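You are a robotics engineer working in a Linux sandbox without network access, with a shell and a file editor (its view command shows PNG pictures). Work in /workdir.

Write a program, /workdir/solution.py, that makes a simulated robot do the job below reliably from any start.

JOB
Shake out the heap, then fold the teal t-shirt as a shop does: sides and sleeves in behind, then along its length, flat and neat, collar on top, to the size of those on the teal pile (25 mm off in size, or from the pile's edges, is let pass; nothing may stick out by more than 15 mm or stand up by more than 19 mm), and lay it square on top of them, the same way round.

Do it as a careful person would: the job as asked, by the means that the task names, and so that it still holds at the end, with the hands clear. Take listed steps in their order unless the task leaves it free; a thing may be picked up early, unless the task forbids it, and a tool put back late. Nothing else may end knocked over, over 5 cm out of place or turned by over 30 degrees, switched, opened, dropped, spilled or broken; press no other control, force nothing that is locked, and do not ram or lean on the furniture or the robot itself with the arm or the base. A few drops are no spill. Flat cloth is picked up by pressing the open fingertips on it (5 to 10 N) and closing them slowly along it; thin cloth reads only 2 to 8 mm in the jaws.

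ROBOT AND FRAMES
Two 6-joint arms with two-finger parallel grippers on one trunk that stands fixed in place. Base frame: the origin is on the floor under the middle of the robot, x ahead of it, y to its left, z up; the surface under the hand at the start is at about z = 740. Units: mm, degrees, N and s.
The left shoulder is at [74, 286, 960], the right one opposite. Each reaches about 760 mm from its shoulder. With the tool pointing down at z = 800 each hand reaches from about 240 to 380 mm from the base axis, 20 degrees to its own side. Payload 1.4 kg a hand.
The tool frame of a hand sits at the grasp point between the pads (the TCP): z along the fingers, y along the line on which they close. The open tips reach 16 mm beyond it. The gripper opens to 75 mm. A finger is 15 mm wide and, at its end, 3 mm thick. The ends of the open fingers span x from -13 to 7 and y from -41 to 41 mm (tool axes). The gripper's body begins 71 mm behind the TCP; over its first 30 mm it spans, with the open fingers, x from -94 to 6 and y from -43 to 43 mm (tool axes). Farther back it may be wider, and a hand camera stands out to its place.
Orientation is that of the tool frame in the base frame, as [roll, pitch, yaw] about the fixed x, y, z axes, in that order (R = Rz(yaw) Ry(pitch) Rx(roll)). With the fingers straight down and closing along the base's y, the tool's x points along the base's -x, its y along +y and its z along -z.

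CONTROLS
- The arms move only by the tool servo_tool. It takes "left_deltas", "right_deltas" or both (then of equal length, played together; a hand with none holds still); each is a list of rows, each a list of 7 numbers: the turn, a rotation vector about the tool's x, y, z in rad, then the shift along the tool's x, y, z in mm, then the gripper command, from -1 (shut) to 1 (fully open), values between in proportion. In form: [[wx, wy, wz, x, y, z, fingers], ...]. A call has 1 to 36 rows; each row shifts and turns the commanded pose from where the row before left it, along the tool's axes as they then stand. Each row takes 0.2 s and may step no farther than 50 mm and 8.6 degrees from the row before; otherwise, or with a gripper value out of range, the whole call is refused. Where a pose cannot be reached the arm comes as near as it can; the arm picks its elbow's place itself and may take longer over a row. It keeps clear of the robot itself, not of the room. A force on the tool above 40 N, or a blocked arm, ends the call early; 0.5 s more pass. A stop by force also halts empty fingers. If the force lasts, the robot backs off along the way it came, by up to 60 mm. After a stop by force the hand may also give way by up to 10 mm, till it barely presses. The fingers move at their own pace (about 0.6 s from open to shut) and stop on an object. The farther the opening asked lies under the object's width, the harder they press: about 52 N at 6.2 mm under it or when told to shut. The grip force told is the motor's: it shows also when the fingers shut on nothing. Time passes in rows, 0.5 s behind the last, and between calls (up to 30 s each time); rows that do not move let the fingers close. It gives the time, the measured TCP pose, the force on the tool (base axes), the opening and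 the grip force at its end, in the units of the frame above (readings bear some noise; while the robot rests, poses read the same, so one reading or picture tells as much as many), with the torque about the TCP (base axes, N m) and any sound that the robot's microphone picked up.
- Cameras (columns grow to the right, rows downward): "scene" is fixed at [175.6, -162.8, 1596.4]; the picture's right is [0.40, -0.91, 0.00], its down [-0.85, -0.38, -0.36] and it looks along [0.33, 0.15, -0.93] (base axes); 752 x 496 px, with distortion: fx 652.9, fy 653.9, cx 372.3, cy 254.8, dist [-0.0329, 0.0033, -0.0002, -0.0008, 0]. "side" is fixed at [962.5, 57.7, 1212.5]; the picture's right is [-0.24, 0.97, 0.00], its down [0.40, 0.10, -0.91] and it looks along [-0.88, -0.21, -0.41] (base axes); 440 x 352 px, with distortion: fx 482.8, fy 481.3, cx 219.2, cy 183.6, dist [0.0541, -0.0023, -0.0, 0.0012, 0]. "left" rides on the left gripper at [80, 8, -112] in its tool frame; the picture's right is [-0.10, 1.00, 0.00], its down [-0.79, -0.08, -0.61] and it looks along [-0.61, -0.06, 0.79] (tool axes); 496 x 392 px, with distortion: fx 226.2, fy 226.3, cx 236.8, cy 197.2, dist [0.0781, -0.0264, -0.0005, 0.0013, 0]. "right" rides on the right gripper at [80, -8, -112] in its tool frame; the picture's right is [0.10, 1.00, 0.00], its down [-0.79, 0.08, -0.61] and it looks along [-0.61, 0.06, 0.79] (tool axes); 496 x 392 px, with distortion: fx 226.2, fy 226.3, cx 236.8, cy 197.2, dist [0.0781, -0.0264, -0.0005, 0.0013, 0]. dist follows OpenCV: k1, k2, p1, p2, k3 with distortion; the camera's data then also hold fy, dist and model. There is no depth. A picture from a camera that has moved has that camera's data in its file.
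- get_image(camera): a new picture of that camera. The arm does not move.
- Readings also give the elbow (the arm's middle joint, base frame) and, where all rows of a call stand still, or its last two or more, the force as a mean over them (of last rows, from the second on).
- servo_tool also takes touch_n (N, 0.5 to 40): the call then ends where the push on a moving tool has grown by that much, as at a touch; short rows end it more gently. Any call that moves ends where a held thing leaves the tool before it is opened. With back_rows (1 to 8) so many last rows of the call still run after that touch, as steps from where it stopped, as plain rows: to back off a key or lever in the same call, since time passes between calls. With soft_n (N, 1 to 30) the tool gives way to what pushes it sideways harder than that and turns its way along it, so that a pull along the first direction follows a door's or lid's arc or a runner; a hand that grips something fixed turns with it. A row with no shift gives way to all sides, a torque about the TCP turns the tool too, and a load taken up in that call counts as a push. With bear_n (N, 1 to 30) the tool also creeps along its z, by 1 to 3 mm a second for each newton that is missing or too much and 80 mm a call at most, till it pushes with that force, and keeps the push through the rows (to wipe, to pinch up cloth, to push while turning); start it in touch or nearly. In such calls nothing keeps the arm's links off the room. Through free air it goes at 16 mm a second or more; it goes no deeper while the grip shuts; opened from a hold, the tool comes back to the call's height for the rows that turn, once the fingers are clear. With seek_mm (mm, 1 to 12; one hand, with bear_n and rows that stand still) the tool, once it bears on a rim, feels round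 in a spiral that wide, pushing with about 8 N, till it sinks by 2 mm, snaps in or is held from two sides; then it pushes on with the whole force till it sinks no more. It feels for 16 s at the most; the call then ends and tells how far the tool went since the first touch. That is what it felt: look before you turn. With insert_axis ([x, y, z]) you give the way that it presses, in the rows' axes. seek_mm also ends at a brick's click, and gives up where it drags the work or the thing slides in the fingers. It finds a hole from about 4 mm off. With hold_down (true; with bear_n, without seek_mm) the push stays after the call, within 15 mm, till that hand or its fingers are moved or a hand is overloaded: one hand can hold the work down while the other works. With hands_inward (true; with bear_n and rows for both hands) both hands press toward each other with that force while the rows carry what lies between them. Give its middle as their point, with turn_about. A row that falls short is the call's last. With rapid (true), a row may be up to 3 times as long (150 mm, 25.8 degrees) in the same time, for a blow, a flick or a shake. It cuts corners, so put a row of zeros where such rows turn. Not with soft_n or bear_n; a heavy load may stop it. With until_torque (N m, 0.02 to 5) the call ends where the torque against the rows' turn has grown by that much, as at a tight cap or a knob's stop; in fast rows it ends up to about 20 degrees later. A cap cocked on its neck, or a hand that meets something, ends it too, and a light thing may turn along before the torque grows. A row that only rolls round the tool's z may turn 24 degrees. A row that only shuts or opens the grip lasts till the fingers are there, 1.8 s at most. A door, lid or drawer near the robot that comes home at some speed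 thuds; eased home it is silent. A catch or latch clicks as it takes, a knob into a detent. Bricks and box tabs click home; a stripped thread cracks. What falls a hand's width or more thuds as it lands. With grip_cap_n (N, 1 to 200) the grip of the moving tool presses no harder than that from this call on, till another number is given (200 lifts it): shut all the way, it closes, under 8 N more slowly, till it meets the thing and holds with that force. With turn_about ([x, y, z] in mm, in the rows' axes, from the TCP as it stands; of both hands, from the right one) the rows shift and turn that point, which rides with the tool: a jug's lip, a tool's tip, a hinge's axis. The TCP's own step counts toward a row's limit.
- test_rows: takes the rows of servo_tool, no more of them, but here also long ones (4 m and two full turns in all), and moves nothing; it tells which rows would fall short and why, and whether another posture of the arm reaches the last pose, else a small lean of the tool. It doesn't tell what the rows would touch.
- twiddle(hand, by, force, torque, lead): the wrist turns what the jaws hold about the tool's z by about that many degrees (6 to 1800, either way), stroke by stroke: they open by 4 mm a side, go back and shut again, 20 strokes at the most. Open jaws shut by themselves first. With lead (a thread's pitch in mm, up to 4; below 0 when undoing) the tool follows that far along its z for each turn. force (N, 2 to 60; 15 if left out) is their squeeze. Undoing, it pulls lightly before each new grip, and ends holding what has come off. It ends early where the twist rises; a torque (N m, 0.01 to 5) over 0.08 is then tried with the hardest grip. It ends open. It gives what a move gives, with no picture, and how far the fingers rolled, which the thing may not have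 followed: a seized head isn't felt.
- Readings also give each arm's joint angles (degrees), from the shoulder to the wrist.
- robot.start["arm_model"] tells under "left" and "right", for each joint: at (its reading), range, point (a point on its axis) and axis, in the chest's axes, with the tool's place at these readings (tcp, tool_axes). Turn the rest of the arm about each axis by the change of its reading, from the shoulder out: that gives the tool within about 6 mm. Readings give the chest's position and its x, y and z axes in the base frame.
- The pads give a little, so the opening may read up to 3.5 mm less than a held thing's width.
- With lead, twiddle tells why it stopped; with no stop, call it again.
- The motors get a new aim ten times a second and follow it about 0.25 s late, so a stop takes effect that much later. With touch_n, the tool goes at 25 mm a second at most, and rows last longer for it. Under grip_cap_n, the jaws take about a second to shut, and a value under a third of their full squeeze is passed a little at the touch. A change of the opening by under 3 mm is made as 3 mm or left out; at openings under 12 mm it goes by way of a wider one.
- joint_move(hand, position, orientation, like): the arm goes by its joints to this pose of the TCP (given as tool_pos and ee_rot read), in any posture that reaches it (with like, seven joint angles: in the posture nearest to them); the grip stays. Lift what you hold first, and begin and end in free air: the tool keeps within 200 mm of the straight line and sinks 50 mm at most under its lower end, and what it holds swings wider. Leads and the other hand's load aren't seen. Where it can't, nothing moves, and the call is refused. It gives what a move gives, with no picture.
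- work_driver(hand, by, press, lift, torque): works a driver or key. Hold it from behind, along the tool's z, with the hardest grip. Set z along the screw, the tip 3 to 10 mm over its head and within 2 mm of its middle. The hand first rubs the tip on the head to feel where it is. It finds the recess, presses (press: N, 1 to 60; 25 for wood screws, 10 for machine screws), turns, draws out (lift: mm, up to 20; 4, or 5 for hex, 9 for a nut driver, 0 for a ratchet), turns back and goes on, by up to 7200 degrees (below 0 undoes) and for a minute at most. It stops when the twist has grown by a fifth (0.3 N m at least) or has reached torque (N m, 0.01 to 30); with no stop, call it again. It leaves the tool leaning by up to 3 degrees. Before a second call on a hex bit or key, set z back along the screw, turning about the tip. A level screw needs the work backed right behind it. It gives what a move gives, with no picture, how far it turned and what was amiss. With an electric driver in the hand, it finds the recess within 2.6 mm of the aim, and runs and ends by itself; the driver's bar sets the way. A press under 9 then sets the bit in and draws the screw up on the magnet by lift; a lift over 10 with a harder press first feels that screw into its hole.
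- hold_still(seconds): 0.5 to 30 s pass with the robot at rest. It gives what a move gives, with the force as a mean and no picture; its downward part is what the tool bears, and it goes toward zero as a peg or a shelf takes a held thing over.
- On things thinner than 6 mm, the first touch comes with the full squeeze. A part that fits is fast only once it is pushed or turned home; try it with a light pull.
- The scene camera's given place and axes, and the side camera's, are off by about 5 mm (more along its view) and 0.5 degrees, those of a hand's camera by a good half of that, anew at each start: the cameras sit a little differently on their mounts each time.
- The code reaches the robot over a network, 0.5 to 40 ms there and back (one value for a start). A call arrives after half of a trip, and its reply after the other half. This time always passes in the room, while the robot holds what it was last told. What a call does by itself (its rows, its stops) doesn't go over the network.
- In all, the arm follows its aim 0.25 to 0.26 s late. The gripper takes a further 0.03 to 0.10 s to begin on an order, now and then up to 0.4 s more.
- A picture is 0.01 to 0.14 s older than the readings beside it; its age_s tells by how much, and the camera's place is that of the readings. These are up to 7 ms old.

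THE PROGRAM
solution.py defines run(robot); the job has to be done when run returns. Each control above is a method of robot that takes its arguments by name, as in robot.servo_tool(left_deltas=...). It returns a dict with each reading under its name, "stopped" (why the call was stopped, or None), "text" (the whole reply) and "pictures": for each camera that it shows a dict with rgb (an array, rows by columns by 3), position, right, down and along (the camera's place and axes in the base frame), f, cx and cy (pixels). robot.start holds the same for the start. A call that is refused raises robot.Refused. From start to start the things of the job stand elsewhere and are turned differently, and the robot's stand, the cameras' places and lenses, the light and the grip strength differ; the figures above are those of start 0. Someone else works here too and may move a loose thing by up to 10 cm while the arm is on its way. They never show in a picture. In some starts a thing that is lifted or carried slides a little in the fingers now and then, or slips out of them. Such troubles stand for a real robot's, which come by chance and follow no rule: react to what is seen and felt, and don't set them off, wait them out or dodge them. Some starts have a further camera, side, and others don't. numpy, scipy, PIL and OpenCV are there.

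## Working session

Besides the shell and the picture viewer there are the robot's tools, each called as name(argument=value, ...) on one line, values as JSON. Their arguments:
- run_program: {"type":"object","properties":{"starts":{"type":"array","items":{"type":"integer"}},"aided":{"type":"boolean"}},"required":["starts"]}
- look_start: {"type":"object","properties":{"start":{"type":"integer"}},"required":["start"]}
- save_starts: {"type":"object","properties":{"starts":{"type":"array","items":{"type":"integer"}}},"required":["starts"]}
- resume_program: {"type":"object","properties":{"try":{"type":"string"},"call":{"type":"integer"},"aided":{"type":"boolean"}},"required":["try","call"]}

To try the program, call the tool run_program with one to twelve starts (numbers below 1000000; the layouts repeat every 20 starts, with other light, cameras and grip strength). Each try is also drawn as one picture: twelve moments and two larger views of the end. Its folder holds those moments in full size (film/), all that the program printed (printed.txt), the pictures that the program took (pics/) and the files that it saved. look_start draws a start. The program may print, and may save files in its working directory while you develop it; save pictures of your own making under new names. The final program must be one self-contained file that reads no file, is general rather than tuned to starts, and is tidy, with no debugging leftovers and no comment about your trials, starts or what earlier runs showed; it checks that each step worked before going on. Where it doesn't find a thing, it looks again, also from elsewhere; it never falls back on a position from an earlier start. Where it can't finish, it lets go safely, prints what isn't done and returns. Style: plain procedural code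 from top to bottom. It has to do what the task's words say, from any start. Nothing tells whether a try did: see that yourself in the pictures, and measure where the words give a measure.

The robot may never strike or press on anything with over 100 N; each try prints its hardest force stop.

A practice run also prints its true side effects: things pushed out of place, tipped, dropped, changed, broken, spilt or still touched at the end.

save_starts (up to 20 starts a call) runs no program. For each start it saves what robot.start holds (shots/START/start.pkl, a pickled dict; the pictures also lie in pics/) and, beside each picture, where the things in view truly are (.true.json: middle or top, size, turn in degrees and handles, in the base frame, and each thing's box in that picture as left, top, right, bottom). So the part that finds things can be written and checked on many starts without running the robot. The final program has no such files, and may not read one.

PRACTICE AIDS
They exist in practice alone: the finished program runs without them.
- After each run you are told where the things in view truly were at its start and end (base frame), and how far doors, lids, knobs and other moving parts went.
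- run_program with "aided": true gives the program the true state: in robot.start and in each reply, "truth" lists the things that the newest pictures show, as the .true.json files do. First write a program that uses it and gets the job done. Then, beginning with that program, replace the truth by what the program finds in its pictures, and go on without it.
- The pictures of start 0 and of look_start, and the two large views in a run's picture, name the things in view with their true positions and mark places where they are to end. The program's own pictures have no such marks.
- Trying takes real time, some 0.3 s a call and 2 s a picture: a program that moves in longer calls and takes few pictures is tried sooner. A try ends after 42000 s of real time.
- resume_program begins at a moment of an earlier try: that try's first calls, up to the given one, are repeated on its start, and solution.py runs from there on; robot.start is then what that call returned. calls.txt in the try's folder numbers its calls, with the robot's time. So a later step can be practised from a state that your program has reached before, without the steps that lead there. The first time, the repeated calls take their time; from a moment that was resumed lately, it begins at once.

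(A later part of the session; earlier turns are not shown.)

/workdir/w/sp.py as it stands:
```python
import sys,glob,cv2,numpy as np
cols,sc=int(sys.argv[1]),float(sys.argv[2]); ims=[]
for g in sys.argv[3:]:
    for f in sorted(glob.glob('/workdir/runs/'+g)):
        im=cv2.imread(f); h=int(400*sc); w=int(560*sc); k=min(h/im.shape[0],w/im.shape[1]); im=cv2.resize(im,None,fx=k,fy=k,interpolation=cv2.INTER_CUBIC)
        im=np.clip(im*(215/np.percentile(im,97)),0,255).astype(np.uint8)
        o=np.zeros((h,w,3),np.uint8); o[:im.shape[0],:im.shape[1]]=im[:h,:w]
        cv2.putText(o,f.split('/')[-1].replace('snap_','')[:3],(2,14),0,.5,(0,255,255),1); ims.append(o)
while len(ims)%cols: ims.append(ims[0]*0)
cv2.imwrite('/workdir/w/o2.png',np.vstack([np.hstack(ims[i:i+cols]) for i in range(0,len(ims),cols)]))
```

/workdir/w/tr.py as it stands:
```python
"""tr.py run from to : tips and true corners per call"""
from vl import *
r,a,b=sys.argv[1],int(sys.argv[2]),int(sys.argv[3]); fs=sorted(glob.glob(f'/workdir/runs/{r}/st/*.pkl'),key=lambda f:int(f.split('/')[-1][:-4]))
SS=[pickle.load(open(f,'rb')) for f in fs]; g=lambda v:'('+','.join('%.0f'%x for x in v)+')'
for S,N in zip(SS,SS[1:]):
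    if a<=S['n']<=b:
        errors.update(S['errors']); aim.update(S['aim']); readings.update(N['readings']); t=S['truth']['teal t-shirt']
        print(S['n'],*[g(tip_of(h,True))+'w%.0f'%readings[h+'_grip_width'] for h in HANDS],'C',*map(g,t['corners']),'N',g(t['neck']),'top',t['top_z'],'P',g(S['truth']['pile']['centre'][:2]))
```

```bash
cd /workdir; sed -n 300,600p w/parts/d_shirt.py
```

```text
    if min(hem_share, top_share) < 0.55 or np.linalg.norm(placed((0, NECK), top) - placed((0, NECK), hem)) > 90:
        raise Trouble("the shirt does not lie flat")
    return field, shirt, hem, top, shows_print(pictures, top)


def hem_corner(shirt, hem):
    return outermost(shirt, hem, (-1, 1), (-300, -150), (0, 50))


def fold_first_side():
    """Sees to it that the shirt lies on its face, with the far side folded in; gives what is seen of it."""
    field, shirt, hem, top, face_up = find_flat_shirt()
    if face_up:
        edge = outermost(shirt, hem, (0, 1), (-FOLD - 40, -100), (-FOLD - 25, 50))[1]
        pinch({"left": placed((-FOLD + 4, edge - 22), hem), "right": placed((-FOLD - 10, SHOULDER + 20), top)},
              {hand: top[2] - 90 * SIDE[hand] for hand in HANDS}, 0.35, 2, 25, BOTH_LAYERS)
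        spread_out((-65, -65))
        field, shirt, hem, top, face_up = find_flat_shirt()
    if face_up:
        raise Trouble("the shirt does not lie on its face")
    return field, shirt, hem, top


def fold_second_side(field, shirt, hem, top):
    """Turns the near side and its sleeve over like a page, about a line parallel to the first fold."""
    body = np.array([*hem[:2], bearing(hem[:2] - placed((0, NECK), top)) - 90])
    far = [(FOLD + 10 + edge_at(field, body, (FOLD + 10, y - 60), (FOLD + 10, y + 60)), y) for y in (-100, -500)]
    cuff = placed(outermost(shirt, body, (-1, 0), (-450, -560), (0, -400)), body)
    print("fold", far, "slack", placed(CUFF, body) - cuff, body)
    if np.linalg.norm(placed(CUFF, body) - cuff) > 48:
        raise Trouble("the first side is not folded in neatly")
    far = placed(far, body)
    strip = moved(np.array([*far[0], bearing(far[0] - far[1]) - 90]), (-FOLD - 22, 100))   # folds and pinches take up 22 mm
    pinch({"left": placed(hem_corner(shirt, hem) + (-2, -14), hem), "right": cuff + (10, -20)},
          {"left": hem[2] - 90, "right": top[2] + 102}, 0.1)
    drawn = strip - (0, 0, np.degrees(max(0, placed((0, -500), strip)[0] - 660) / 500))
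    print("strip", strip, drawn)
    arcs = {}
    for hand in HANDS:
        radius, y = local(tip_of(hand, read=True)[:2], strip) + (FOLD, 2 * SIDE[hand])
        arcs[hand] = [at_height(placed((radius * unit(angle)[0] - FOLD, y), drawn),
                                TABLE_Z + 8 + angle / 15 - 0.88 * radius * unit(angle)[1]) for angle in range(0, 181, 30)]
    carry({hand: arc[:1] for hand, arc in arcs.items()}, pace=20)
    carry({hand: arc[1:] for hand, arc in arcs.items()}, {"left": strip[2], "right": strip[2] - 15}, 35, 3, rolled=(-90, -90))
    holding.clear()
    shift(dict.fromkeys(HANDS, (0, 0, 0)), grip=0.1)
    carry({"left": [tip_of("left") + (45, 0, z) for z in (0, 180)], "right": [tip_of("right") + (25, 0, z) for z in (12, 180)]},
          pace=25, firmness=0.3)
    retire(HANDS)


def side_edges(field, pose, y):
    """Where the two side folds are, around y in the frame of pose."""
    return (-FOLD - edge_at(field, pose, (-FOLD, y + 30), (-FOLD, y - 30)),
            FOLD + edge_at(field, pose, (FOLD, y - 30), (FOLD, y + 30)))


def boxed(shirt, turns):
    """The pose of the smallest rectangle round the cloth, in the middle of its end towards +y."""
    turn = min(turns, key=lambda turn: np.ptp(turned(MAP_XY[shirt], -turn), axis=0).prod())
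    x, y = turned(MAP_XY[shirt], -turn).T
    return np.array([*turned(((x.min() + x.max()) / 2, y.max()), turn), turn])


def near_edge(y):
    """Where the table begins, at this distance to the side."""
    return next(x for x in range(100, 600) if on_table((x, y), 0))


def swing_round():
    """Swings the collar end towards the robot, as far as the table goes, so that both hands reach the shoulders."""
    field, shirt = cloth_on_table(look(), TABLE_Z + 5)
    poses = [centred(field, boxed(shirt, range(-20, 21)), (-100, -500))]
    widths = [np.ptp(side_edges(field, poses[0], y)) for y in (-60, -300, -550)]
    print("widths", widths)
    while len(poses) < 20:
        pose = pivoted(poses[-1], (0, -160), poses[-1][2] - 4)
        corner = placed((-FOLD, SHOULDER), pose)
        if corner[0] < 238 or not on_table(corner, 0):
            break
        poses.append(pose)
    print("swing", poses[-1])
    slide("right", (-105, -500), poses, 30, -0.2)


def centred(field, pose, stations):
    """A pose set midway between the side folds, as they lie at two places along the shirt."""
    low, high = (placed((np.mean(side_edges(field, pose, y)), y), pose) for y in stations)
    return moved(np.array([*high, wrap(bearing(low - high) - 90)]), (0, -stations[1]))


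def find_end(field, outline, turns, stations):
    """The shirt's pose as one end of it shows it, once its sides are folded in."""
    pose, share = search(field, outline, turns, 8)
    print("end", pose, share)
    if share < 0.55:
        raise Trouble("the sides are not folded in neatly")
    return centred(field, pose, stations)


def fold_length():
    """Rolls the chest over onto the hem's half, so low that the sleeves cannot drop out.

    The arms are too short for one stroke: half way they press down and draw the whole shirt round and nearer."""
    def tip(hand, pose, y, z):
        return at_height(placed((lanes[hand], y), pose), TABLE_Z + z)

    def headings(style, pose):
        return {hand: pose[2] + 90 - style[0] * SIDE[hand] for hand in HANDS}

    def go(style, *steps):
        carry({hand: [tip(hand, *step) for step in steps] for hand in HANDS}, headings(style, steps[-1][0]), 28,
              lean=style[1], rolled=style[2:] * 2)
        devrun.snap(("side", "scene"))

    def middle():
        return np.mean([tip_of(hand, read=True)[:2] for hand in HANDS], axis=0)

    def farthest(style, last, z, most=5):
        for y in np.arange(last, SHOULDER + 200, -5):
            if all(awkwardness(hand, tip(hand, hem, y, z), headings(style, hem)[hand], 1, *style[1:]) < most for hand in HANDS):
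                break
        return y

    def draw(poses, y):
        go(TIPPED, (hem, y, -4))
        held = local(middle(), hem)
        go(UPRIGHT, *[(pose, y, -5) for pose in poses])
        ease_off(HANDS)
        picture = take_picture("scene")
        devrun.keep([picture])
        seen = follow(in_picture(picture, "cloth", MAP_XY, TABLE_Z + 10), outline, moved(np.r_[middle(), -90], -held))
        return np.r_[seen[:2], bearing(seen[:2] - middle()) - bearing(-held)]

    field, shirt = cloth_on_table(look(), TABLE_Z + 9)
    chest = find_end(field, CHEST_END, range(-78, -23, 3), (-450, -590))
    hem = find_end(field, HEM_END, range(-66, -11, 3), (-90, -300))
    outline = traced(shirt, hem, lambda x, y: y > -170)
    lane = np.ptp(side_edges(field, chest, -590)) / 2 - 25
    lanes = {hand: -SIDE[hand] * lane for hand in HANDS}
    ends = {hand: SHOULDER - edge_at(field, chest, (x - 8, SHOULDER), (x + 8, SHOULDER)) for hand, x in lanes.items()}
    print("lane", lane, ends, chest, hem, np.ptp(side_edges(field, hem, -50)))
    pinch({hand: tip(hand, chest, ends[hand] + 9, 0)[:2] for hand in HANDS}, headings(UPRIGHT, chest), 0.2, 3, UPRIGHT[1])
    lanes = {hand: local(tip_of(hand, read=True)[:2], chest)[0] - 2 * SIDE[hand] for hand in HANDS}
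    y = farthest(TIPPED, -320, -4)
    go(UPRIGHT, (chest, SHOULDER + 35, 30), (chest, SHOULDER + 75, 52))
    go(TIPPED, (chest, SHOULDER + 140, 52), (hem, y, 54))
    pivot = (0, -110)
    spare = placed(pivot, hem)[0] - pivot[1] + (SHOULDER + y) / 2 - max(near_edge(0) - 30, 190)
    drawn = moved(hem, (0, spare / unit(hem[2])[1]))
    hem = draw([pivoted(drawn, pivot, turn) for turn in np.linspace(hem[2], -94, 7)], y)
    end = farthest(STRETCHED, PAST_HEM, 25)
    print("stroke", lanes, y, drawn, hem, end)
    go(TIPPED, (hem, local(middle(), hem)[1] + 10, 48), (hem, -170, 62))
    go(STRETCHED, (hem, -110, 72), (hem, end - 30, 120))
    go(STRETCHED, (hem, end - 10, 70), (hem, end, 27))
    holding.clear()
    shift(dict.fromkeys(HANDS, (0, 0, 0)), grip=-0.3)
    lanes = {hand: x + 18 * SIDE[hand] for hand, x in lanes.items()}
    go(STRETCHED, (hem, farthest(STRETCHED, end + 55, 40, 12), 40))   # the lower fingers turn the collar over
    let_go(HANDS)
    retire(HANDS)


def find_packet(pictures):
    """The folded shirt's pose, in the middle of its crease and with x towards the collar; its width there; its outline."""
    field, shirt = cloth_on_table(pictures, TABLE_Z + 12)
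    pose = centred(field, boxed(shirt, range(50, 131)), (-60, -280))
    pose = moved(pose, (0, edge_at(field, pose, (100, 0), (-100, 0))))
    packet, size = pose - (0, 0, 90), np.ptp(local(MAP_XY[shirt], pose), axis=0)[::-1]
    print("packet", packet, size, [np.ptp(side_edges(field, pose, y)) for y in (-40, -160, -240, -310)])
    return packet, np.ptp(side_edges(field, pose, -40)), traced(shirt, packet, lambda x, y: x > 30)


def scoop(packet, width):
    """Slips a finger of each hand under the folded shirt, from the sides and near the crease, and grips it there.

    Gives where each hand holds it, in its own frame, and at what height that hand felt the table."""
    spots = {hand: placed((35, SIDE[hand] * (width / 2 + 12)), packet) for hand in HANDS}
    hover(spots, {hand: packet[2] - 60 * SIDE[hand] for hand in HANDS}, 0.2, 0.5, 63, 90, 40)
    shift(dict.fromkeys(HANDS, (0, 0, -37)), rows=3)
    grips = {hand: np.array([35, SIDE[hand] * width / 2, TABLE_Z - 16 + (measured(hand) - aim[hand][0])[2]]) for hand in HANDS}
    steer(grips, packet, [(0, 12, 17), (2, -16, 17)], pace=10)
    for hand in HANDS:   # a finger that has jammed on the table is raised a little
        grips[hand][2] += 5 * (np.linalg.norm(measured(hand) - aim[hand][0]) > 20)
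    steer(grips, packet, [(2, -16, 17), (5, -44, 17)], pace=10)
    shift(dict.fromkeys(HANDS, (0, 0, 0)), grip=-1)
    holding.update(HANDS)
    for hand in HANDS:
        grips[hand][:2] = local(tip_of(hand, read=True)[:2], packet) + (-6, 14 * SIDE[hand])
    print("grips", grips)
    return grips


def steer(grips, pose, steps, pace=25, heading=60, lean=63):
    """Moves the hands to their grips on a folded shirt at this pose, and by steps ahead, outward and up from there."""
    paths = {hand: [grip + np.multiply(step, (1, SIDE[hand], 1)) for step in steps] for hand, grip in grips.items()}
    carry({hand: [at_height(placed(point[:2], pose), point[2]) for point in path] for hand, path in paths.items()},
          {hand: pose[2] - heading * SIDE[hand] for hand in grips}, pace, 0.5, lean=lean)
    devrun.snap(("side", "scene"))


def release(grips, pose, height, heading=60, lean=63):
    """Draws the lower fingers out from under the folded shirt, each while the other hand keeps it in place."""
    def draw_out(hand):
        holding.discard(hand)
        shift({hand: (0, 0, 0)}, grip=-0.2)
        steer({hand: grips[hand]}, pose, [(-8, 55, height + 8), (-8, 70, height + 60)], 25, heading, lean)

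    draw_out("right")
    shift({"right": (0, 0, 0)}, grip=-1)
    steer({"right": grips["right"]}, pose, [(5, -15, height + 55), (5, -15, height - 2)], 30, heading, min(lean, 45))
    draw_out("left")
    steer({"right": grips["right"]}, pose, [(5, -15, height + 60)], 30, heading, min(lean, 45))
    steer(grips, np.array([380, pose[1], 0]), [(0, 90, 280)], 60, heading, 30)
    retire(HANDS)


def push_away():
    """Slides the folded shirt to the back of the table, so that the board fits in before it."""
    packet, width, _ = find_packet(look())
    if abs(packet[1]) > 55 or abs(packet[2]) > 7:
        centre = placed((120, 0), packet)
        lever = np.clip(125 ** 2 * np.radians(packet[2]) * centre[1] / (centre[1] ** 2 + 100), -100, 60)
        slide("left" if centre[1] > 0 else "right", (160 + lever, 0), np.linspace(packet, (packet[0], 0, 0), 3), 0, 1)
        packet, width, _ = find_packet(look())
    grips = scoop(packet, width)
    goal = moved(packet, (min(625, near_edge(0) + TABLE_SIZE[0] - 360) - packet[0], 0))
    steer(grips, packet, [(0, 0, 6)], 12)
    steer(grips, goal, [(0, 0, 6)])
    release(grips, goal, 0)


def stack():
    """Brings the board before the folded shirt and draws the shirt up onto the pile, crease first."""
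    pictures = look()
    find_board(pictures)
    packet, width, outline = find_packet(pictures)
    move_board(moved(packet * (1, 1, 0), (-BOARD_SIZE[0] / 2 - 20, -3)))
    pictures = look()
    find_board(pictures)
    packet = follow(cloth_on_table(pictures, TABLE_Z + 12)[0], outline, packet)
    end = moved(world["board"], (-PILE_SIZE[0] / 2 - 6, 3)) + (0, 0, 1)
    grips = scoop(packet, width)
    steer(grips, packet, [(0, 0, 40), (-10, 2, 85)], 20)
    steer(grips, end, [(330, 2, 85), (170, 2, 75)])
    steer(grips, end, [(110, 2, 75)], 25, 63, 52)
    steer(grips, end, [(55, 2, 75)], 28, 67, 41)
    steer(grips, end, [(0, 2, 75)], 28, 70, 30)
    steer(grips, end, [(0, 2, 62)], 25, 70, 30)
    release(grips, end, 52, 70, 30)


def put_board_back():
    move_board(world["home"])


# ---------------------------------------------------------------- the job

def clear_hands():
    """Takes empty hands out of the way, then lowers what is held onto the table and lets go of it."""
    def withdraw(hands):
        for step in (let_go, retire):
            for hand in hands:
                with suppress(Trouble, robot.Refused):
                    step([hand])

    withdraw([hand for hand in HANDS if hand not in holding])
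    with suppress(Trouble, robot.Refused):
        if any(tip_of(hand)[2] > TABLE_Z + 140 for hand in holding):
            carry({hand: [(470, -50 + 160 * SIDE[hand] * (len(holding) - 1), TABLE_Z + 110)] for hand in holding},
                  dict.fromkeys(holding, 0), 60, 0.1, rolled=(0, 0))
    withdraw(sorted(holding))


def attempt(*steps):
    """Takes the steps in turn; tells whether all of them worked."""
    for step in steps:
        try:
            step()
            devrun.mark(step.__name__)
        except (Trouble, robot.Refused) as trouble:
            print(f"{step.__name__}: {trouble}")
            clear_hands()
            return False
    return True
```

```bash
cd /workdir; cat w/parts/b_see.py
```

```text
from a_motion import *
# ---------------------------------------------------------------- outlines on the table

TABLE_SIZE = (800.0, 1400.0)
BOARD_SIZE = (392.0, 322.0)
PILE_SIZE = (372.0, 286.0)
PILE_Z = TABLE_Z + 47
# Landmarks: their size, the layer of a picture that shows their edge, its height and its least step.
TABLE = {"table": (TABLE_SIZE, "light", TABLE_Z, 0.12)}
BOARD = {"board": (BOARD_SIZE, "wood", TABLE_Z + 5, 0.35)}

# The map of the table top: cell size, and the place of every cell.
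CELL = 2.5
MAP_ORIGIN = np.array([50.0, -1000.0])
MAP_XY = MAP_ORIGIN + CELL * np.moveaxis(np.mgrid[:440, :640], 0, -1)


def rectangle(length, width):
    return np.array([(-1, -1), (1, -1), (1, 1), (-1, 1), (-1, -1)]) * (length / 2, width / 2)


def turned(points, degrees):
    c, s = unit(degrees)
    return np.asarray(points, float) @ np.array([[c, s], [-s, c]])


def placed(points, pose):
    """From a thing's own frame to the base frame; pose is x, y and turn."""
    return turned(points, pose[2]) + pose[:2]


def local(points, pose):
    return turned(np.asarray(points, float) - pose[:2], -pose[2])


def inside(points, pose, size, margin=0):
    return (np.abs(local(points, pose)) < np.array(size) / 2 - margin).all(-1)


def beads(corners, spacing):
    """Points along a counter-clockwise line of corners, and their outward normals."""
    points, normals = [], []
    for a, b in zip(corners[:-1], corners[1:]):
        length = np.linalg.norm(b - a)
        count = max(1, round(length / spacing))
        points += [a + (b - a) * (k + 0.5) / count for k in range(count)]
        normals += [turned((b - a) / length, -90)] * count
    return np.array(points), np.array(normals)


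def on_map(field, points):
    cells = (np.asarray(points, float) - MAP_ORIGIN) / CELL
    return ndimage.map_coordinates(np.asarray(field, np.float32), np.moveaxis(cells, -1, 0).reshape(2, -1),
                                   order=1).reshape(cells.shape[:-1])


def slopes_of(field, band):
    """The field's gradient on a map of half the size, smoothed over band mm; nan counts as no slope."""
    slopes = np.gradient(cv2.GaussianBlur(np.asarray(field, np.float32), (5, 5), 1)[::2, ::2])
    return np.array([cv2.GaussianBlur(np.nan_to_num(slope), (0, 0), band / CELL / 2) for slope in slopes])


def best_poses(slopes, points, normals, turns):
    """For each turn, the place where a field falls off most across the outline; best first."""
    shape = (384, 480)
    spectra = np.fft.rfft2(slopes, shape)
    found = []
    for turn in turns:
        cells = np.round(turned(points, turn) / (2 * CELL)).astype(int) % shape
        kernel = np.zeros((2, *shape), np.float32)
        np.add.at(kernel, (slice(None), *cells.T), -turned(normals, turn).T)
        score = np.fft.irfft2((spectra * np.fft.rfft2(kernel).conj()).sum(0), shape)
        score = score[:slopes.shape[1], :slopes.shape[2]]
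        cell = np.unravel_index(score.argmax(), score.shape)
        found.append((score[cell], np.array([*(MAP_ORIGIN + 2 * CELL * np.array(cell)), turn])))
    return [pose for _, pose in sorted(found, key=lambda item: -item[0])]


def edge_offsets(value_at, points, normals, reach, least, most=np.inf):
    """How far along each normal the value falls most steeply, down to most under its peak; nan where it does not."""
    steps = np.arange(-reach - 4, reach + 4.01, 1.0)
    values = value_at(points[:, None] + normals[:, None] * steps[:, None])
    values = np.maximum(values, np.fmax.reduce(values, axis=1, keepdims=True) - most)
    falls = ndimage.gaussian_filter1d(values[:, :-8] - values[:, 8:], 1.5, axis=1)
    best = np.nan_to_num(falls).argmax(1)
    sure = (falls[np.arange(len(best)), best] > least) & (best > 0) & (best < falls.shape[1] - 1)
    return np.where(sure, steps[best + 4], np.nan)


def settle(field, points, normals, pose, reaches=(25, 12, 8)):
    """Draws an outline onto the field's edge; gives the pose and what is left at each point."""
    def offsets(reach):
        return edge_offsets(lambda p: on_map(field, p), placed(points, pose), turned(normals, pose[2]), reach, 0.3)

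    pose = np.array(pose, float)
    for reach in reaches:
        off = offsets(reach)
        sure = np.isfinite(off)
        if sure.sum() < 5:
            break
        across = turned(normals[sure], pose[2])
        goal = placed(points[sure], pose) + across * off[sure, None]
        pose = pose + least_squares(
            lambda step: np.r_[((placed(points[sure], pose + step) - goal) * across).sum(1), 0.05 * step],
            np.zeros(3), loss="cauchy", f_scale=reach / 3).x
    return pose, offsets(30)


# ---------------------------------------------------------------- seeing

# Two postures of both arms; their four pictures cover the part of the table that is in reach.
VIEWS = ({"left": (2, 25, 79, 71, -43, -100), "right": (52, -2, 91, 74, -28, -106)},
         {"left": (-55, 3, 69, 79, 37, 110), "right": (-16, 24, 60, 82, -24, -110)})
# Lower views, like the stances of the work, that serve to calibrate the arms: left x, y, heading, tilt.
NEAR_VIEWS = ((300, 300, 0, 0), (600, 300, 0, 30), (300, 200, 60, 0), (350, 330, -70, 0))
# What the shut gripper hides of its own camera's picture, in focal lengths from the centre.
GRIPPER_SHADOW = np.array([(-0.08, -0.22), (0.08, -0.22), (0.38, 0.22), (0.44, 0.41), (0.86, 0.45),
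                           (0.86, 1.5), (-0.86, 1.5), (-0.86, 0.45), (-0.44, 0.41), (-0.38, 0.22)])
BEAM = (160.0, 440.0, 900.0)   # how far the robot's own beam reaches ahead, sideways and up

# How large each part of a camera's error is likely to be.
HAND_SPREAD = np.array([0.5, 0.5, 0.5, 3.5, 1.5, 3.5, 2.5, 2.5, 2.5, 0.3, 0.3, 0.3, 2, 2, 2.5])
SPREAD = {"left": HAND_SPREAD, "right": HAND_SPREAD, "scene": np.array([0.35, 0.35, 0.35, 3.5, 3.5, 3.5])}

world = {}   # the poses of the table, the board and the pile, as last seen


def prepare(picture, camera, joints=None):
    """Adds to a picture its brightness, tealness and woodness, and how far each pixel is from its rims."""
    rgb = picture["rgb"].astype(np.float32)
    clear = np.ones(rgb.shape[:2], np.uint8)
    if camera in HANDS:
        shadow = GRIPPER_SHADOW * picture["f"] + (picture["cx"], picture["cy"])
        cv2.fillPoly(clear, [shadow.round().astype(np.int32)], 0)
    bright, spread = rgb.mean(2), np.ptp(rgb, axis=2)
    plain = (clear > 0) & (spread < 0.35 * bright)
    white = np.median(rgb[plain & (bright >= np.percentile(bright[plain], 60))], axis=0)
    red, green, blue = np.moveaxis(cv2.GaussianBlur(rgb / white, (0, 0), 0.6), -1, 0)
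    light = np.log((red + green + blue) / 3 + 0.05)
    teal = np.clip((np.minimum(green, 1.15 * blue) - red) / (green + red + 0.08) / 0.27, 0, 1)
    return {**picture, "camera": camera, "joints": joints,
            "colour": np.dstack([red, green, blue]),
            "light": light, "teal": teal,
            "cloth": np.where((teal < 0.4) & (light < -1.1), np.float32("nan"), teal),
            "wood": np.clip((red - blue) / (red + blue + 0.15) / 0.27, 0, 1),
            "clear": cv2.distanceTransform(np.pad(clear, 1), cv2.DIST_L2, 3)[1:-1, 1:-1]}


def eye(picture, error=None):
    """True place and axes of the camera that took a picture."""
    camera = picture["camera"]
    error = errors[camera] if error is None else error
    place, axes = np.array(picture["position"]), np.array([picture["right"], picture["down"], picture["along"]]).T
    if camera in HANDS:
        read_tool, read_axes = pose_for(camera, picture["joints"])
        true_tool, true_axes = true_pose(camera, picture["joints"], error)
        turn = true_axes @ read_axes.T
        place, axes = true_tool + turn @ (place - read_tool), turn @ axes
    return place + axes @ error[-3:], axes @ cv2.Rodrigues(np.radians(error[-6:-3]))[0]


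def in_picture(picture, layer, points, z, error=None):
    """A layer of the picture at points of a level plane; nan where these are not in view."""
    place, axes = eye(picture, error)
    rays = (points - place[:2]) @ axes[:2] + (z - place[2]) * axes[2]
    x, y = np.moveaxis(np.clip(rays[..., :2] / np.maximum(rays[..., 2:], 1), -1.4, 1.4), -1, 0)
    k1, k2, p1, p2, k3 = picture["dist"]
    r2 = x * x + y * y
    scale = 1 + k1 * r2 + k2 * r2 ** 2 + k3 * r2 ** 3
    u = (picture["f"] * (x * scale + 2 * p1 * x * y + p2 * (r2 + 2 * x * x)) + picture["cx"]).astype(np.float32)
    v = (picture["fy"] * (y * scale + p1 * (r2 + 2 * y * y) + 2 * p2 * x * y) + picture["cy"]).astype(np.float32)
    passing = place[:2] + (points - place[:2]) * (place[2] - BEAM[2]) / (place[2] - z)
    hidden = (np.minimum(passing, points)[..., 0] < BEAM[0]) & (np.abs(passing[..., 1]) < BEAM[1])
    values = cv2.remap(picture[layer], u, v, cv2.INTER_LINEAR)
    values[hidden | (r2 > 1.95) | (cv2.remap(picture["clear"], u, v, cv2.INTER_LINEAR) < 2)] = np.nan
    return values


def chart(pictures, layer, z, past_pile=False):
    """Maps a layer at height z, each cell mostly from the picture that sees it best; nan where none does."""
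    total, weights = 0, 0
    for picture in pictures:
        place, _ = eye(picture)
        slant = np.linalg.norm(MAP_XY - place[:2], axis=-1) / (place[2] - z)
        margin = np.nan_to_num(in_picture(picture, "clear", MAP_XY, z))
        values = in_picture(picture, layer, MAP_XY, z)
        weight = np.minimum(margin / 15, 1) ** 2 / (0.4 + slant ** 2) ** 4
        if past_pile:
            for height in (z, PILE_Z):
                passing = place[:2] + (MAP_XY - place[:2]) * (place[2] - height) / (place[2] - z)
                weight *= ~inside(passing, world["board"], BOARD_SIZE, -5)
        weight = (weight[..., None] if values.ndim == 3 else weight) * np.isfinite(values)
        total, weights = total + weight * np.nan_to_num(values), weights + weight
    return (total / np.where(weights > 1e-8, weights, np.nan)).astype(np.float32)


def sightings(picture, landmarks, reach):
    """Rays to where a picture shows the landmarks' edges, with the points of the edges that they belong to."""
    place, axes = eye(picture)
    for name, (size, layer, z, least) in landmarks.items():
        points, normals = beads(rectangle(*size), 12)
        where, across = placed(points, world[name]), turned(normals, world[name][2])
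        most = 0.3 if name == "table" and reach > 15 else np.inf   # beyond the table there are stronger edges
        off = edge_offsets(lambda p: in_picture(picture, layer, p, z), where, across, reach, least, most)
        rays = np.c_[where + across * off[:, None], np.full(len(off), z)] - place
        pixel = np.maximum((rays ** 2).sum(1) / (place[2] - z) / 230, 1.2)
        shaded = (normals[:, 0] > 0.5) & (name == "table")   # the wall's shadow blurs the far edge
        sure = pixel < 9
        yield name, z, rays[sure] @ axes, points[sure], normals[sure], (pixel + 12 * shaded)[sure]


def align(pictures, landmarks, reaches, cameras=()):
    """Adjusts the landmarks' poses, and these cameras' errors, till all pictures agree on the landmarks' edges.

    Gives the number of sightings that then agree."""
    unknowns = {**{camera: errors[camera] for camera in cameras}, **{name: world[name] for name in landmarks}}
    state = np.concatenate(list(unknowns.values()))
    cuts = np.cumsum([len(value) for value in unknowns.values()])[:-1]
    prior = np.diag(np.concatenate([SPREAD[camera] ** -2 for camera in cameras] + [np.zeros(3 * len(landmarks))]))

    def misfit(values):
        trial, terms = dict(zip(unknowns, np.split(values, cuts))), []
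        for picture, edges in zip(pictures, seen):
            place, axes = eye(picture, trial.get(picture["camera"]))
            for name, z, rays, points, normals, pixel in edges:
                rays = rays @ axes.T
                hits = place[:2] + rays[:, :2] * (z - place[2]) / rays[:, 2:]
                terms.append(((local(hits, trial[name]) - points) * normals).sum(1) / pixel)
        return np.concatenate(terms)

    for reach in reaches:
        seen = [list(sightings(picture, landmarks, reach)) for picture in pictures]
        off = misfit(state)
        slopes = np.array([misfit(state + nudge) - off for nudge in 0.01 * np.eye(len(state))]).T / 0.01
        step = np.zeros(len(state))
        for tolerance in np.geomspace(reach / 3, max(0.5, reach / 12), 12):
            weighted = slopes.T * 0.3 / tolerance ** 2 / (1 + ((off + slopes @ step) / tolerance) ** 2)
            step = -np.linalg.solve(weighted @ slopes + prior + 1e-3 * np.eye(len(state)),
                                    weighted @ off + prior @ state)
        state = state + step
        for name, value in zip(unknowns, np.split(state, cuts)):
            (errors if name in errors else world)[name] = value
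    return np.sum(np.abs(misfit(state)) < 1)


def best_wrist(pictures, landmarks):
    """Tries all likely offsets of a wrist and gives those that show the landmarks' edges best."""
    trials = np.mgrid[-9:9.1:1, -4:4.1:1, -10:10.1:1.25].reshape(3, -1).T @ np.eye(3, len(HAND_SPREAD), 3)
    oddness = ((trials / HAND_SPREAD) ** 2).sum(1)
    trials, score = trials[oddness < 10], -oddness[oddness < 10] / 4
    for name, (size, layer, z, least) in landmarks.items():
        points, normals = beads(rectangle(*size), 25)
        where, across = placed(points, world[name]), turned(normals, world[name][2])
        line = where[:, None] + across[:, None] * np.array([-35, -12, 12])[:, None]
        for index, trial in enumerate(trials):
            for picture in pictures:
                deep, inside, outside = in_picture(picture, layer, line, z, trial).T
                score[index] += np.nansum(np.clip((inside - outside) / least, 0, 2) * (deep > outside))
    return trials[score.argmax()]


def calibrate(high, low, nudge):
    """Finds the table, the board, and how the arms and cameras truly stand; gives the share of the edges that agree."""
    errors.update({camera: 0 * error for camera, error in errors.items()})
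    slopes = sum(slopes_of(in_picture(picture, "light", MAP_XY, TABLE_Z), 20) for picture in high)
    world["table"] = best_poses(slopes, *beads(rectangle(*TABLE_SIZE), 20), range(-30, 31, 2))[0] + nudge
    align(high, TABLE, (80, 60, 40, 20), errors)
    slopes = sum(slopes_of(in_picture(picture, "teal", MAP_XY, PILE_Z), 15) for picture in high)
    world["board"] = best_poses(slopes, *beads(rectangle(*PILE_SIZE), 10), range(-44, 45, 2))[0]
    align(high, TABLE | BOARD, (35, 20), errors)
    for hand in HANDS:
        errors[hand] = best_wrist([picture for picture in high if picture["camera"] == hand], TABLE | BOARD)
    agreeing = align(high + low, TABLE | BOARD, (30, 25, 20, 12, 8, 6, 6), errors)
    return agreeing / sum(len(edge[2]) for picture in high + low for edge in sightings(picture, TABLE | BOARD, 30))


def find_board(pictures):
    wood = np.where(inside(MAP_XY, world["table"], TABLE_SIZE, -40), chart(pictures, "wood", TABLE_Z + 5), np.nan)
    world["board"] = best_poses(slopes_of(wood, 5), *beads(rectangle(*BOARD_SIZE), 10), range(-44, 45, 2))[0]
    align(pictures, BOARD, (15, 8, 6))


def take_picture(camera):
    joints = joints_for(camera, *aim[camera][:2]) if camera in HANDS else None
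    return prepare(robot.get_image(camera=camera)["pictures"][camera], camera, joints)


def look(hands=HANDS):
    """Pictures of the table from above, by the cameras of these empty hands."""
    pictures = []
    for view in VIEWS:
        sweep({hand: [view[hand]] for hand in hands}, grip=-1, rest=1)
        pictures += [take_picture(hand) for hand in hands]
    go_to_rest(hands)
    return pictures


def find_bearings():
    """Looks from above and from nearby, and calibrates by what is seen."""
    high, low = [take_picture("scene")] + look(), []
    for x, y, heading, tilt in NEAR_VIEWS:
        sweep({hand: [joints_for(hand, np.array([x, y * SIDE[hand], 940.0]), tool_axes(heading * SIDE[hand], tilt))]
               for hand in HANDS}, rest=1)
        low += [take_picture(hand) for hand in HANDS]
    go_to_rest(HANDS)
    nudges = ((0, 0, 0), (35, 0, 0), (-35, 0, 0), (0, 35, 0), (0, -35, 0))
    if not any(calibrate(high, low, nudge) > 0.83 for nudge in nudges):
        raise Trouble("the table and the pile are not seen clearly")
```

```bash
cd /workdir; cat w/mk.py; cat w/devrun.py; cp -r w/parts w/parts_P; ls runs | tail -20
```

```text
"""mk.py try call 'code' | - : driver that resumes (and runs the whole job when begun at a start)"""
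import sys,glob,textwrap
t,n,code=sys.argv[1:4]
if code=='-': code=sys.stdin.read()
st=max((f for f in glob.glob(f'/workdir/runs/{t}/st/*.pkl') if int(f.split('/')[-1][:-4])<=int(n)),key=lambda f:int(f.split('/')[-1][:-4]))
open('/workdir/solution.py','w').write(f'''import sys; sys.path.insert(0,'/workdir/w')
import devrun; from devrun import mark, snap
from d_shirt import *
import d_shirt as d, traceback
def fold_sides(): fold_second_side(*fold_first_side())
def late(): assert time.time()-T0<52*60, 'dev limit'
def scan1(): devrun.scan((430,10))
def scan2(): devrun.scan(world['board'][:2]+(30,0),base=787); snap(('scene',)); devrun.judge()
ALL=[make_room, take_heap, take_shoulders, take_one_side, fold_sides, late, swing_round, fold_length, push_away, stack, scan2, put_board_back]
import time; T0=time.time(); so=d.shake_out
def limited(m):
    assert time.time()-T0<{sys.argv[4] if len(sys.argv)>4 else 42}*60, 'dev limit'
    return so(m)
d.shake_out=limited
def steps(*fs):
    for f in fs: f(); mark(f.__name__)
def rest(f): steps(*ALL[ALL.index(f):])
def run(r):
    try:
        if r.start['time_s']<0.5:
            devrun.begin(r); find_bearings(); world['home']=world['board']; world['bed']=choose_bed(); print(world['bed']); mark('cal')
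            while not attempt(*ALL) and time.time()-T0<40*60: pass
            return
        R=devrun.begin(r,'{st}'); R.n={n}
{textwrap.indent(code,' '*8)}
    except Exception: traceback.print_exc(file=sys.stdout)
''')
import sys,os,pickle,time,traceback,glob
sys.path.insert(0,'/workdir/w'); sys.path.insert(0,'/workdir/w/parts')
import numpy as np, devlog, importlib
import a_motion as c
np.set_printoptions(precision=1,suppress=True,linewidth=200,legacy='1.25')
MODS=[importlib.import_module(os.path.basename(f)[:-3]) for f in sorted(glob.glob('/workdir/w/parts/?_*.py'))]
def setall(name,v):
    for m in MODS:
        if hasattr(m,name): setattr(m,name,v)
from b_see import *
KEEP=('rgb','position','right','down','along','f','fy','cx','cy','dist','camera','joints')
R=None
def begin(r,resume=None):
    global R
    MODS[2].devrun=MODS[3].devrun=sys.modules[__name__]; devlog.quiet(); R=devlog.Tap(r,c); setall('robot',R); readings.update(r.start)
    os.makedirs('st',exist_ok=True); R.hook=lambda:dump(f'st/{R.n}.pkl')
    look0=MODS[1].look
    def look(*a,**k):
        P=look0(*a,**k)
        pickle.dump(([{k:p[k] for k in KEEP} for p in P],dict(world),dict(errors),dict(R.truth)),open(f'look_{R.n:03d}.pkl','wb'))
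        print('LOOK',R.n); R.T(); return P
    setall('look',look)
    peek0=MODS[2].peek
    def peek(*a,**k):
        P=peek0(*a,**k)
        pickle.dump(([{k:p[k] for k in KEEP} for p in P],dict(world),dict(errors),dict(R.truth)),open(f'look_{R.n:03d}.pkl','wb'))
        print('PEEK',R.n); R.T(); return P
    setall('peek',peek)
    cal0=MODS[1].calibrate
    def calibrate(high,low,nudge):
        pickle.dump(([{k:p[k] for k in KEEP} for p in high],[{k:p[k] for k in KEEP} for p in low],dict(R.truth)),open('cal.pkl','wb')); s=cal0(high,low,nudge); print('CALSHARE',s)
        b=R.truth.get('shirt board'); print('CAL',world,errors,b and world['board']-[*b['centre'][:2],b['yaw']+90]); return s
    setall('calibrate',calibrate)
    if resume:
        S=pickle.load(open(resume,'rb')); aim.update(S['aim']); world.update(S['world']); errors.update(S['errors']); holding.update(S['holding']); rolls.update(S.get('rolls',{})); R.n=S['n']; R.truth.update(S['truth']); readings.update(S['readings'])
        return R
    for h in HANDS: aim[h]=[measured(h),None,-1.0]; adopt_measured(h)
    go_to_rest(HANDS,{h:joints_for(h,at_height(aim[h][0],max(aim[h][0][2],1000)),aim[h][1]) for h in HANDS})
    return R
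def mark(tag):
    print('MARK',tag,R.n,time.strftime('%H:%M:%S')); R.T(); b=R.truth.get('shirt board')
    if b: print('    board',b['centre'],b['yaw']+90,world.get('board'))
    dump(f'st/{R.n}.pkl'); sys.stdout.flush()
def dump(f):
    pickle.dump(dict(aim=aim,world=world,errors=errors,holding=holding,rolls=rolls,n=R.n,truth=R.truth,readings={k:v for k,v in readings.items() if k not in('pictures','truth')}),open(f,'wb'))
def snap(cams=('side',)):
    for cam in cams:
        try: cv2.imwrite(f'snap_{R.n+1:03d}_{cam}.png',R.get_image(camera=cam)['pictures'][cam]['rgb'][...,::-1])
        except R.Refused: pass
def keep(P):
    pickle.dump(([{k:p[k] for k in KEEP} for p in P],dict(world),dict(errors),dict(R.truth)),open(f'look_{R.n:03d}.pkl','wb')); print('PEEK',R.n); R.T()
def scan(c,hand='left',base=740,xs=(-110,0,110),ys=(-70,70)):
    ch=MODS[2]; P=[]
    for i,y in enumerate(ys):
        for x in xs[::1-2*(i%2)]:
            j,cost=ch.options(hand,np.array([c[0]+x+30,c[1]+y,base+150.]),0,3,lean=-20)
            sweep({hand:[j[np.unravel_index(cost.argmin(),cost.shape)]]},grip=-1,rest=1); P.append(take_picture(hand))
    ch.retire([hand]); keep(P)
def judge():
    t,p=R.truth.get('teal t-shirt'),R.truth.get('pile')
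    pose=np.array([*p['centre'][:2],p['yaw']+90]); f=lambda q:np.r_[local(q[:2],pose),q[2]-787].round().astype(int).tolist()
    print('JUDGE corners',[f(q) for q in t['corners']],'neck',f(t['neck']),'middle',f(t['centre']),'top',t['top_z']-787,'own',[f(q) for q in t['own_corners']],'pile in board',local(pose[:2],world['board']),pose[2]-world['board'][2])
073_start81
074_start86
074_start97
075_start86
075_start97
076_start102
076_start115
077_start124
077_start130
078_start130
079_start133
079_start144
080_start148
080_start156
081_start159
081_start160
082_start0
082_start3
083_start165
083_start177
```

```bash
cd /workdir; sh w/sum.sh 083 | cut -c1-260 | head -120; cat w/sum.sh w/seg.sh; ls runs/083_start165 | head -80
```

```text
== /workdir/runs/083_start165
CALSHARE 0.9552238805970149
CAL [ 523.9, -398.8,   -8.8] [-1.4  0.1 -0.6]
[445. 265.   0.]
MARK cal 24 15:37:23
board [ 344.6 -548.9  -11.6] goal [ 328.5 -627.3    0. ]
MARK make_room 36 15:37:57
MARK take_heap 48 15:39:58
diagonal 769.5886796110298
sleeve [874.1 127.2 -44.3] 0.7821782178217822
neck [866.6 129.4 -42.9] 0.9782608695652174 [ 5.7 -5.8]
MARK take_shoulders 86 15:49:37
shoulders 410.12703238433403
corner [ 406.2 -207.1] [ 401.2 -108.8] -170.06351619216701
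side 603.7720899255677
MARK take_one_side 117 16:00:18
inspect [677.  268.2  -1.8] 1.0 [642.  274.7   3.2] 0.8444444444444444
print 0.0
fold [(137.0, -100), (134.0, -500)] slack [-5.  -9.9] [677.  268.2   0.2]
strip [653.8 269.3  -0.3] [653.8 269.3  -0.3]
MARK fold_sides 133 16:03:17
widths [285.5, 281.0, 293.0]
swing [761.8 245.5 -39.3]
MARK swing_round 148 16:05:10
end [716.9 282.6 -30.8] 0.6588235294117647
end [720.3 263.7 -30.6] 0.7272727272727272
lane 123.5 {'left': -646.5, 'right': -640.5} [724.8 277.5 -32.5] [712.5 268.3 -30.8] 289.5
   !! left hand out of reach, approached as far as the arm can: row 7 (row 7: the arm would meet the other arm; short by 8.0 mm and 0.0 degrees)
follow [684.7  22.4 -90. ] [689.2  39.3 -88. ] 0.7222222222222222
stroke {'left': -114.8163704308917, 'right': 134.69443962538332} -320.0 [614.8 104.2 -30.8] [689.2  39.3 -87. ] 68.0
MARK fold_length 191 16:12:53
packet [449.7  20.1   5.9] [367.5 305.5] [287.0, 295.0, 292.0, 276.5]
grips {'left': array([ 35.1, 115.3, 740.9]), 'right': array([  35.9, -115.2,  744.4])}
MARK push_away 233 16:18:40
packet [601.4  13.6  10.4] [377.5 308.4] [282.5, 298.0, 295.0, 277.5]
board [ 317.5 -623.6   -7.9] goal [385.4  10.6   0. ]
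board [ 359.3 -380.    -9.6] goal [385.4  10.6   0. ]
board [ 383.  -138.2   -7.6] goal [385.4  10.6   0. ]
follow [601.4  13.6  10.4] [601.4  13.2  10.4] 0.8956521739130435
grips {'left': array([ 37.9, 113.1, 743.8]), 'right': array([  39.5, -116.8,  747. ])}
MARK stack 330 16:28:07
JUDGE corners [[161, 139, 6], [-168, 134, 21], [-172, -146, 28], [183, -160, 12]] neck [204, 1, -17] middle [-5, -4, 11] top 38.0 own [[99, 60, 13], [51, -61, 5], [123, -50, 7], [11, 30, 7]] pile in board [-6.8  4. ] 1.4855683598608795
MARK scan2 344 16:28:23
board [393.5   8.4  -4.5] goal [ 344.6 -548.9  -11.6]
board [ 381.2 -170.7   -6.6] goal [ 344.6 -548.9  -11.6]
board [ 362.1 -418.2   -8.1] goal [ 344.6 -548.9  -11.6]
MARK put_board_back 380 16:32:18
011 036 043 056 078 102 124 140 155 174 198 240 252 264 276 283 343 356 368 380 
== /workdir/runs/083_start177
CALSHARE 0.9399428026692088
CAL [ 579.1, -367.7,   -4. ] [-2.2 -0.1  0.1]
[445. 290.   0.]
MARK cal 24 15:37:19
board [ 415.8 -531.1    5.1] goal [ 387.5 -603.9    0. ]
MARK make_room 36 15:38:00
MARK take_heap 48 15:38:51
diagonal 751.3360042098415
sleeve [912.3 213.6 -43.7] 0.8910891089108911
neck [912.3 211.7 -43.5] 0.9565217391304348 [ 1.3 -2.7]
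MARK take_shoulders 85 15:49:16
shoulders 424.93726248440294
corner [ 385.  -113.4] [387.1 -60.8] -152.46863124220147
side 609.708088936265
MARK take_one_side 118 15:58:51
inspect [663.  301.4   3.6] 0.7796610169491526 [723.5 292.4  -4.6] 0.8888888888888888
print 0.0
fold [(172.0, -100), (151.0, -500)] slack [-19.4 -28.9] [663.  301.4   0.7]
strip [679.4 310.   -2.3] [679.4 310.   -2.3]
MARK fold_sides 135 16:01:47
widths [272.0, 288.5, 296.0]
swing [802.6 254.4 -46.7]
MARK swing_round 150 16:03:49
end [805.1 271.4 -43.2] 0.6823529411764706
end [764.2 295.6 -34.1] 0.8
lane 120.0 {'left': -639.0, 'right': -646.0} [786.7 288.2 -41. ] [766.2 293.5 -37.6] 275.5
follow [682.6  39.1 -90. ] [685.   37.  -90.5] 0.9552238805970149
stroke {'left': -109.77781380870515, 'right': 130.13005111528116} -320.0 [625.6 111.1 -37.6] [685.   37.  -90.4] 68.0
MARK fold_length 191 16:11:03
push_away: an edge of the shirt is not where it should be
MARK make_room 204 16:11:33
MARK take_heap 217 16:12:27
diagonal 707.6622636159784
Traceback (most recent call last):
AssertionError: dev limit
011 036 043 056 078 102 125 142 157 175 198 211 225 233 
for d in /workdir/runs/$1_*; do echo == $d; grep -v "^#\|^    T \[\[\|^LOOK\|^PEEK\|^lay\|^    board\|^  File\|^    [a-z~^]\|^room\|MARK late\|^  *~" $d/log.txt | sed 's/^CAL {.table.: array(\(.*\)), .board.*} /CAL \1 /' | cut -c1-${2:-260}; ls $d/look_* | sed 's/.*look_//;s/.pkl//' | tr '\n' ' '; echo; done
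# seg.sh run from to
awk -v a=$2 -v b=$3 '/^#/{n=substr($1,2)+0} n>=a&&n<=b' /workdir/runs/$1/log.txt | cut -c1-200 | awk '!/^    T/ || prev!=$0 {print} /^    T/{prev=$0}'
cal.pkl
calls.txt
film
film.png
log.txt
look_011.pkl
look_036.pkl
look_043.pkl
look_056.pkl
look_078.pkl
look_102.pkl
look_124.pkl
look_140.pkl
look_155.pkl
look_174.pkl
look_198.pkl
look_240.pkl
look_252.pkl
look_264.pkl
look_276.pkl
look_283.pkl
look_343.pkl
look_356.pkl
look_368.pkl
look_380.pkl
pics
printed.txt
snap_091_side.png
snap_098_side.png
snap_111_side.png
snap_114_side.png
snap_162_side.png
snap_163_scene.png
snap_165_side.png
snap_166_scene.png
snap_168_side.png
snap_169_scene.png
snap_171_side.png
snap_172_scene.png
snap_176_side.png
snap_177_scene.png
snap_179_side.png
snap_180_scene.png
snap_182_side.png
snap_183_scene.png
snap_186_side.png
snap_187_scene.png
snap_203_side.png
snap_204_scene.png
snap_206_side.png
snap_207_scene.png
snap_210_side.png
snap_211_scene.png
snap_213_side.png
snap_214_scene.png
snap_217_side.png
snap_218_scene.png
snap_221_side.png
snap_222_scene.png
snap_225_side.png
snap_226_scene.png
snap_228_side.png
snap_229_scene.png
snap_231_side.png
snap_232_scene.png
snap_288_side.png
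snap_289_scene.png
snap_291_side.png
snap_292_scene.png
snap_295_side.png
snap_296_scene.png
snap_298_side.png
snap_299_scene.png
snap_301_side.png
snap_302_scene.png
snap_304_side.png
snap_305_scene.png
snap_307_side.png
snap_308_scene.png
snap_310_side.png
```

```bash
cd /workdir; awk '/^def fold_length/,/^def find_packet/' w/parts_L/d_shirt.py
```

```text
def fold_length():
    """Rolls the chest over onto the hem's half, so low that the sleeves cannot drop out.

    The arms are too short for one stroke: between strokes they press down and draw the whole shirt nearer."""
    def tip(hand, pose, y, z):
        return at_height(placed((-SIDE[hand] * (lane + 10 * (z < 0)), y), pose), TABLE_Z + z)   # pressing hands close in

    def headings(pose):
        return {hand: pose[2] + 90 - 90 * SIDE[hand] for hand in HANDS}

    def go(*steps):
        carry({hand: [tip(hand, *step) for step in steps] for hand in HANDS}, headings(steps[-1][0]), 28, lean=27)
        devrun.snap(("side", "scene"))

    def middle():
        return np.mean([tip_of(hand, read=True)[:2] for hand in HANDS], axis=0)

    def farthest(pose):
        for y in np.arange(-25, SHOULDER + 200, -10):
            if all(awkwardness(hand, tip(hand, pose, y, -4), headings(pose)[hand], lean=27) < 9 for hand in HANDS):
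                break
        return y

    def draw(poses, y):
        go((poses[0], y, 0))
        held = local(middle(), poses[0])
        go(*[(pose, y, -4) for pose in poses[1:]])
        ease_off(HANDS)
        return moved(np.array([*middle(), poses[-1][2]]), -held)

    field, _ = cloth_on_table(look(), TABLE_Z + 5)
    chest = find_end(field, CHEST_END, range(-78, -23, 3), (-450, -590))
    hem = find_end(field, HEM_END, range(-66, -11, 3), (-50, -230))
    lane = np.ptp(side_edges(field, chest, -590)) / 2 - 14
    ends = {hand: SHOULDER - edge_at(field, chest, (-SIDE[hand] * (lane - 6) - 8, SHOULDER), (-SIDE[hand] * (lane - 6) + 8, SHOULDER))
            for hand in HANDS}
    print("lane", lane, ends, chest, hem, np.ptp(side_edges(field, hem, -50)))
    pinch({hand: tip(hand, chest, ends[hand] + 2, 0)[:2] for hand in HANDS}, headings(chest), 0.2, 3, 27)
    y = farthest(hem)
    go((chest, SHOULDER + 25, 30), (chest, SHOULDER + 65, 52), (chest, SHOULDER + 130, 52), (hem, y, 54))
    pivot = (0, -110)
    drawn = moved(hem, (0, (placed(pivot, hem)[0] - pivot[1] + (SHOULDER + y) / 2 - 215) / unit(hem[2])[1]))
    hem = draw([hem] + [pivoted(drawn, pivot, turn) for turn in np.linspace(hem[2], -94, 7)], y)
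    picture = take_picture("scene")
    devrun.keep([picture])
    print("stroke", y, drawn, hem)
    seen, share = search(in_picture(picture, "cloth", MAP_XY, TABLE_Z + 8), HEM_END, range(-111, -50, 3), 10)
    print("hem", seen, share, bearing(seen[:2] - middle()) - 90)
    hem = seen if share > 0.4 else hem
    hem[2] = bearing(hem[:2] - middle()) - 90
    y = farthest(hem)
    go((hem, local(middle(), hem)[1] + 10, 48), (hem, y, 56))
    hem = draw([hem, moved(hem, (0, y - PAST_HEM - 25))], y)
    print("stroke", y, hem)
    go((hem, y - 10, 70), (hem, PAST_HEM - 24, 120), (hem, PAST_HEM - 8, 70), (hem, PAST_HEM, 25))
    let_go(HANDS)
    retire(HANDS)


def find_packet(pictures):
```

```bash
cd /workdir; python3 w/sp.py 4 1 '083_start165/snap_1[6-8]*_side.png'; cp w/o2.png w/o3.png; python3 w/sp.py 3 0.9 '083_start165/snap_1[6-8]*_scene.png'; cd w; python3 tr.py 083_start165 155 198
```

```text
155 (336,259,1092)w0 (345,-300,1108)w0 C (607,346,737) (265,-185,751) (514,-336,763) (827,203,753) N (376,-275,742) top 787.0 P (312,-618)
156 (283,-189,881)w45 (490,-322,880)w45 C (607,346,737) (265,-185,751) (514,-336,763) (827,203,753) N (376,-275,742) top 787.0 P (312,-618)
157 (281,-194,822)w45 (494,-324,822)w45 C (607,346,737) (265,-185,751) (514,-336,763) (827,203,753) N (376,-275,742) top 787.0 P (312,-618)
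158 (281,-196,766)w45 (495,-323,770)w45 C (607,346,737) (265,-185,750) (513,-339,756) (827,203,753) N (376,-275,742) top 785.0 P (312,-618)
159 (280,-197,755)w45 (493,-323,745)w45 C (607,346,737) (266,-186,748) (507,-339,742) (827,203,753) N (375,-276,742) top 785.0 P (312,-618)
160 (286,-202,755)w2 (501,-321,747)w4 C (608,346,736) (275,-178,746) (507,-340,748) (827,201,753) N (387,-276,749) top 784.0 P (312,-618)
161 (327,-138,790)w2 (536,-270,799)w4 C (608,346,736) (303,-120,785) (542,-291,796) (827,201,753) N (425,-217,792) top 823.0 P (312,-618)
164 (448,49,801)w2 (660,-80,799)w4 C (608,346,736) (368,-29,758) (615,-172,755) (827,201,753) N (544,-33,801) top 823.0 P (312,-618)
167 (458,50,760)w2 (669,-72,758)w4 C (608,346,735) (374,-26,762) (620,-169,757) (827,201,753) N (554,-25,777) top 792.0 P (312,-618)
170 (370,119,754)w2 (364,-104,752)w4 C (686,179,742) (262,151,764) (271,-128,755) (692,-89,753) N (343,6,780) top 794.0 P (312,-618)
173 (371,120,762)w2 (366,-105,758)w4 C (686,179,742) (260,154,764) (270,-128,755) (692,-89,753) N (342,8,780) top 796.0 P (312,-618)
175 (508,143,805)w2 (520,-104,805)w4 C (689,178,742) (312,150,758) (344,-121,769) (692,-90,753) N (486,17,798) top 831.0 P (312,-618)
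178 (714,154,867)w2 (731,-90,864)w4 C (722,184,846) (441,149,757) (469,-119,746) (737,-105,860) N (695,28,853) top 881.0 P (312,-618)
181 (748,157,774)w2 (761,-88,770)w4 C (747,186,753) (442,149,758) (469,-119,747) (766,-104,765) N (727,30,774) top 790.0 P (312,-618)
184 (749,157,775)w26 (762,-88,772)w27 C (757,177,756) (442,149,757) (469,-119,747) (804,-73,762) N (732,34,771) top 790.0 P (312,-618)
185 (776,147,792)w26 (792,-73,792)w27 C (760,176,754) (442,149,758) (469,-119,746) (812,-91,763) N (737,38,763) top 793.0 P (312,-618)
188 (776,147,792)w41 (792,-73,792)w42 C (760,177,752) (442,149,758) (469,-119,747) (810,-91,758) N (737,38,763) top 790.0 P (312,-618)
189 (776,149,931)w41 (788,-73,928)w42 C (759,176,755) (442,149,758) (469,-119,746) (810,-93,762) N (737,38,763) top 791.0 P (312,-618)
190 (335,263,1089)w41 (346,-298,1108)w42 C (759,176,755) (442,149,758) (469,-119,746) (810,-93,762) N (737,38,763) top 791.0 P (312,-618)
191 (335,263,1089)w41 (346,-298,1108)w42 C (759,176,755) (442,149,758) (469,-119,746) (810,-93,762) N (737,38,763) top 791.0 P (312,-618)
192 (477,161,1026)w0 (357,-117,1100)w0 C (759,176,755) (442,149,758) (469,-119,746) (810,-93,762) N (737,38,763) top 791.0 P (312,-618)
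195 (393,108,1176)w0 (441,-529,1087)w0 C (759,176,755) (442,149,758) (469,-119,746) (810,-93,762) N (737,38,763) top 791.0 P (312,-618)
198 (338,263,1089)w0 (345,-301,1109)w0 C (759,176,755) (442,149,758) (469,-119,746) (810,-93,762) N (737,38,763) top 791.0 P (312,-618)
```

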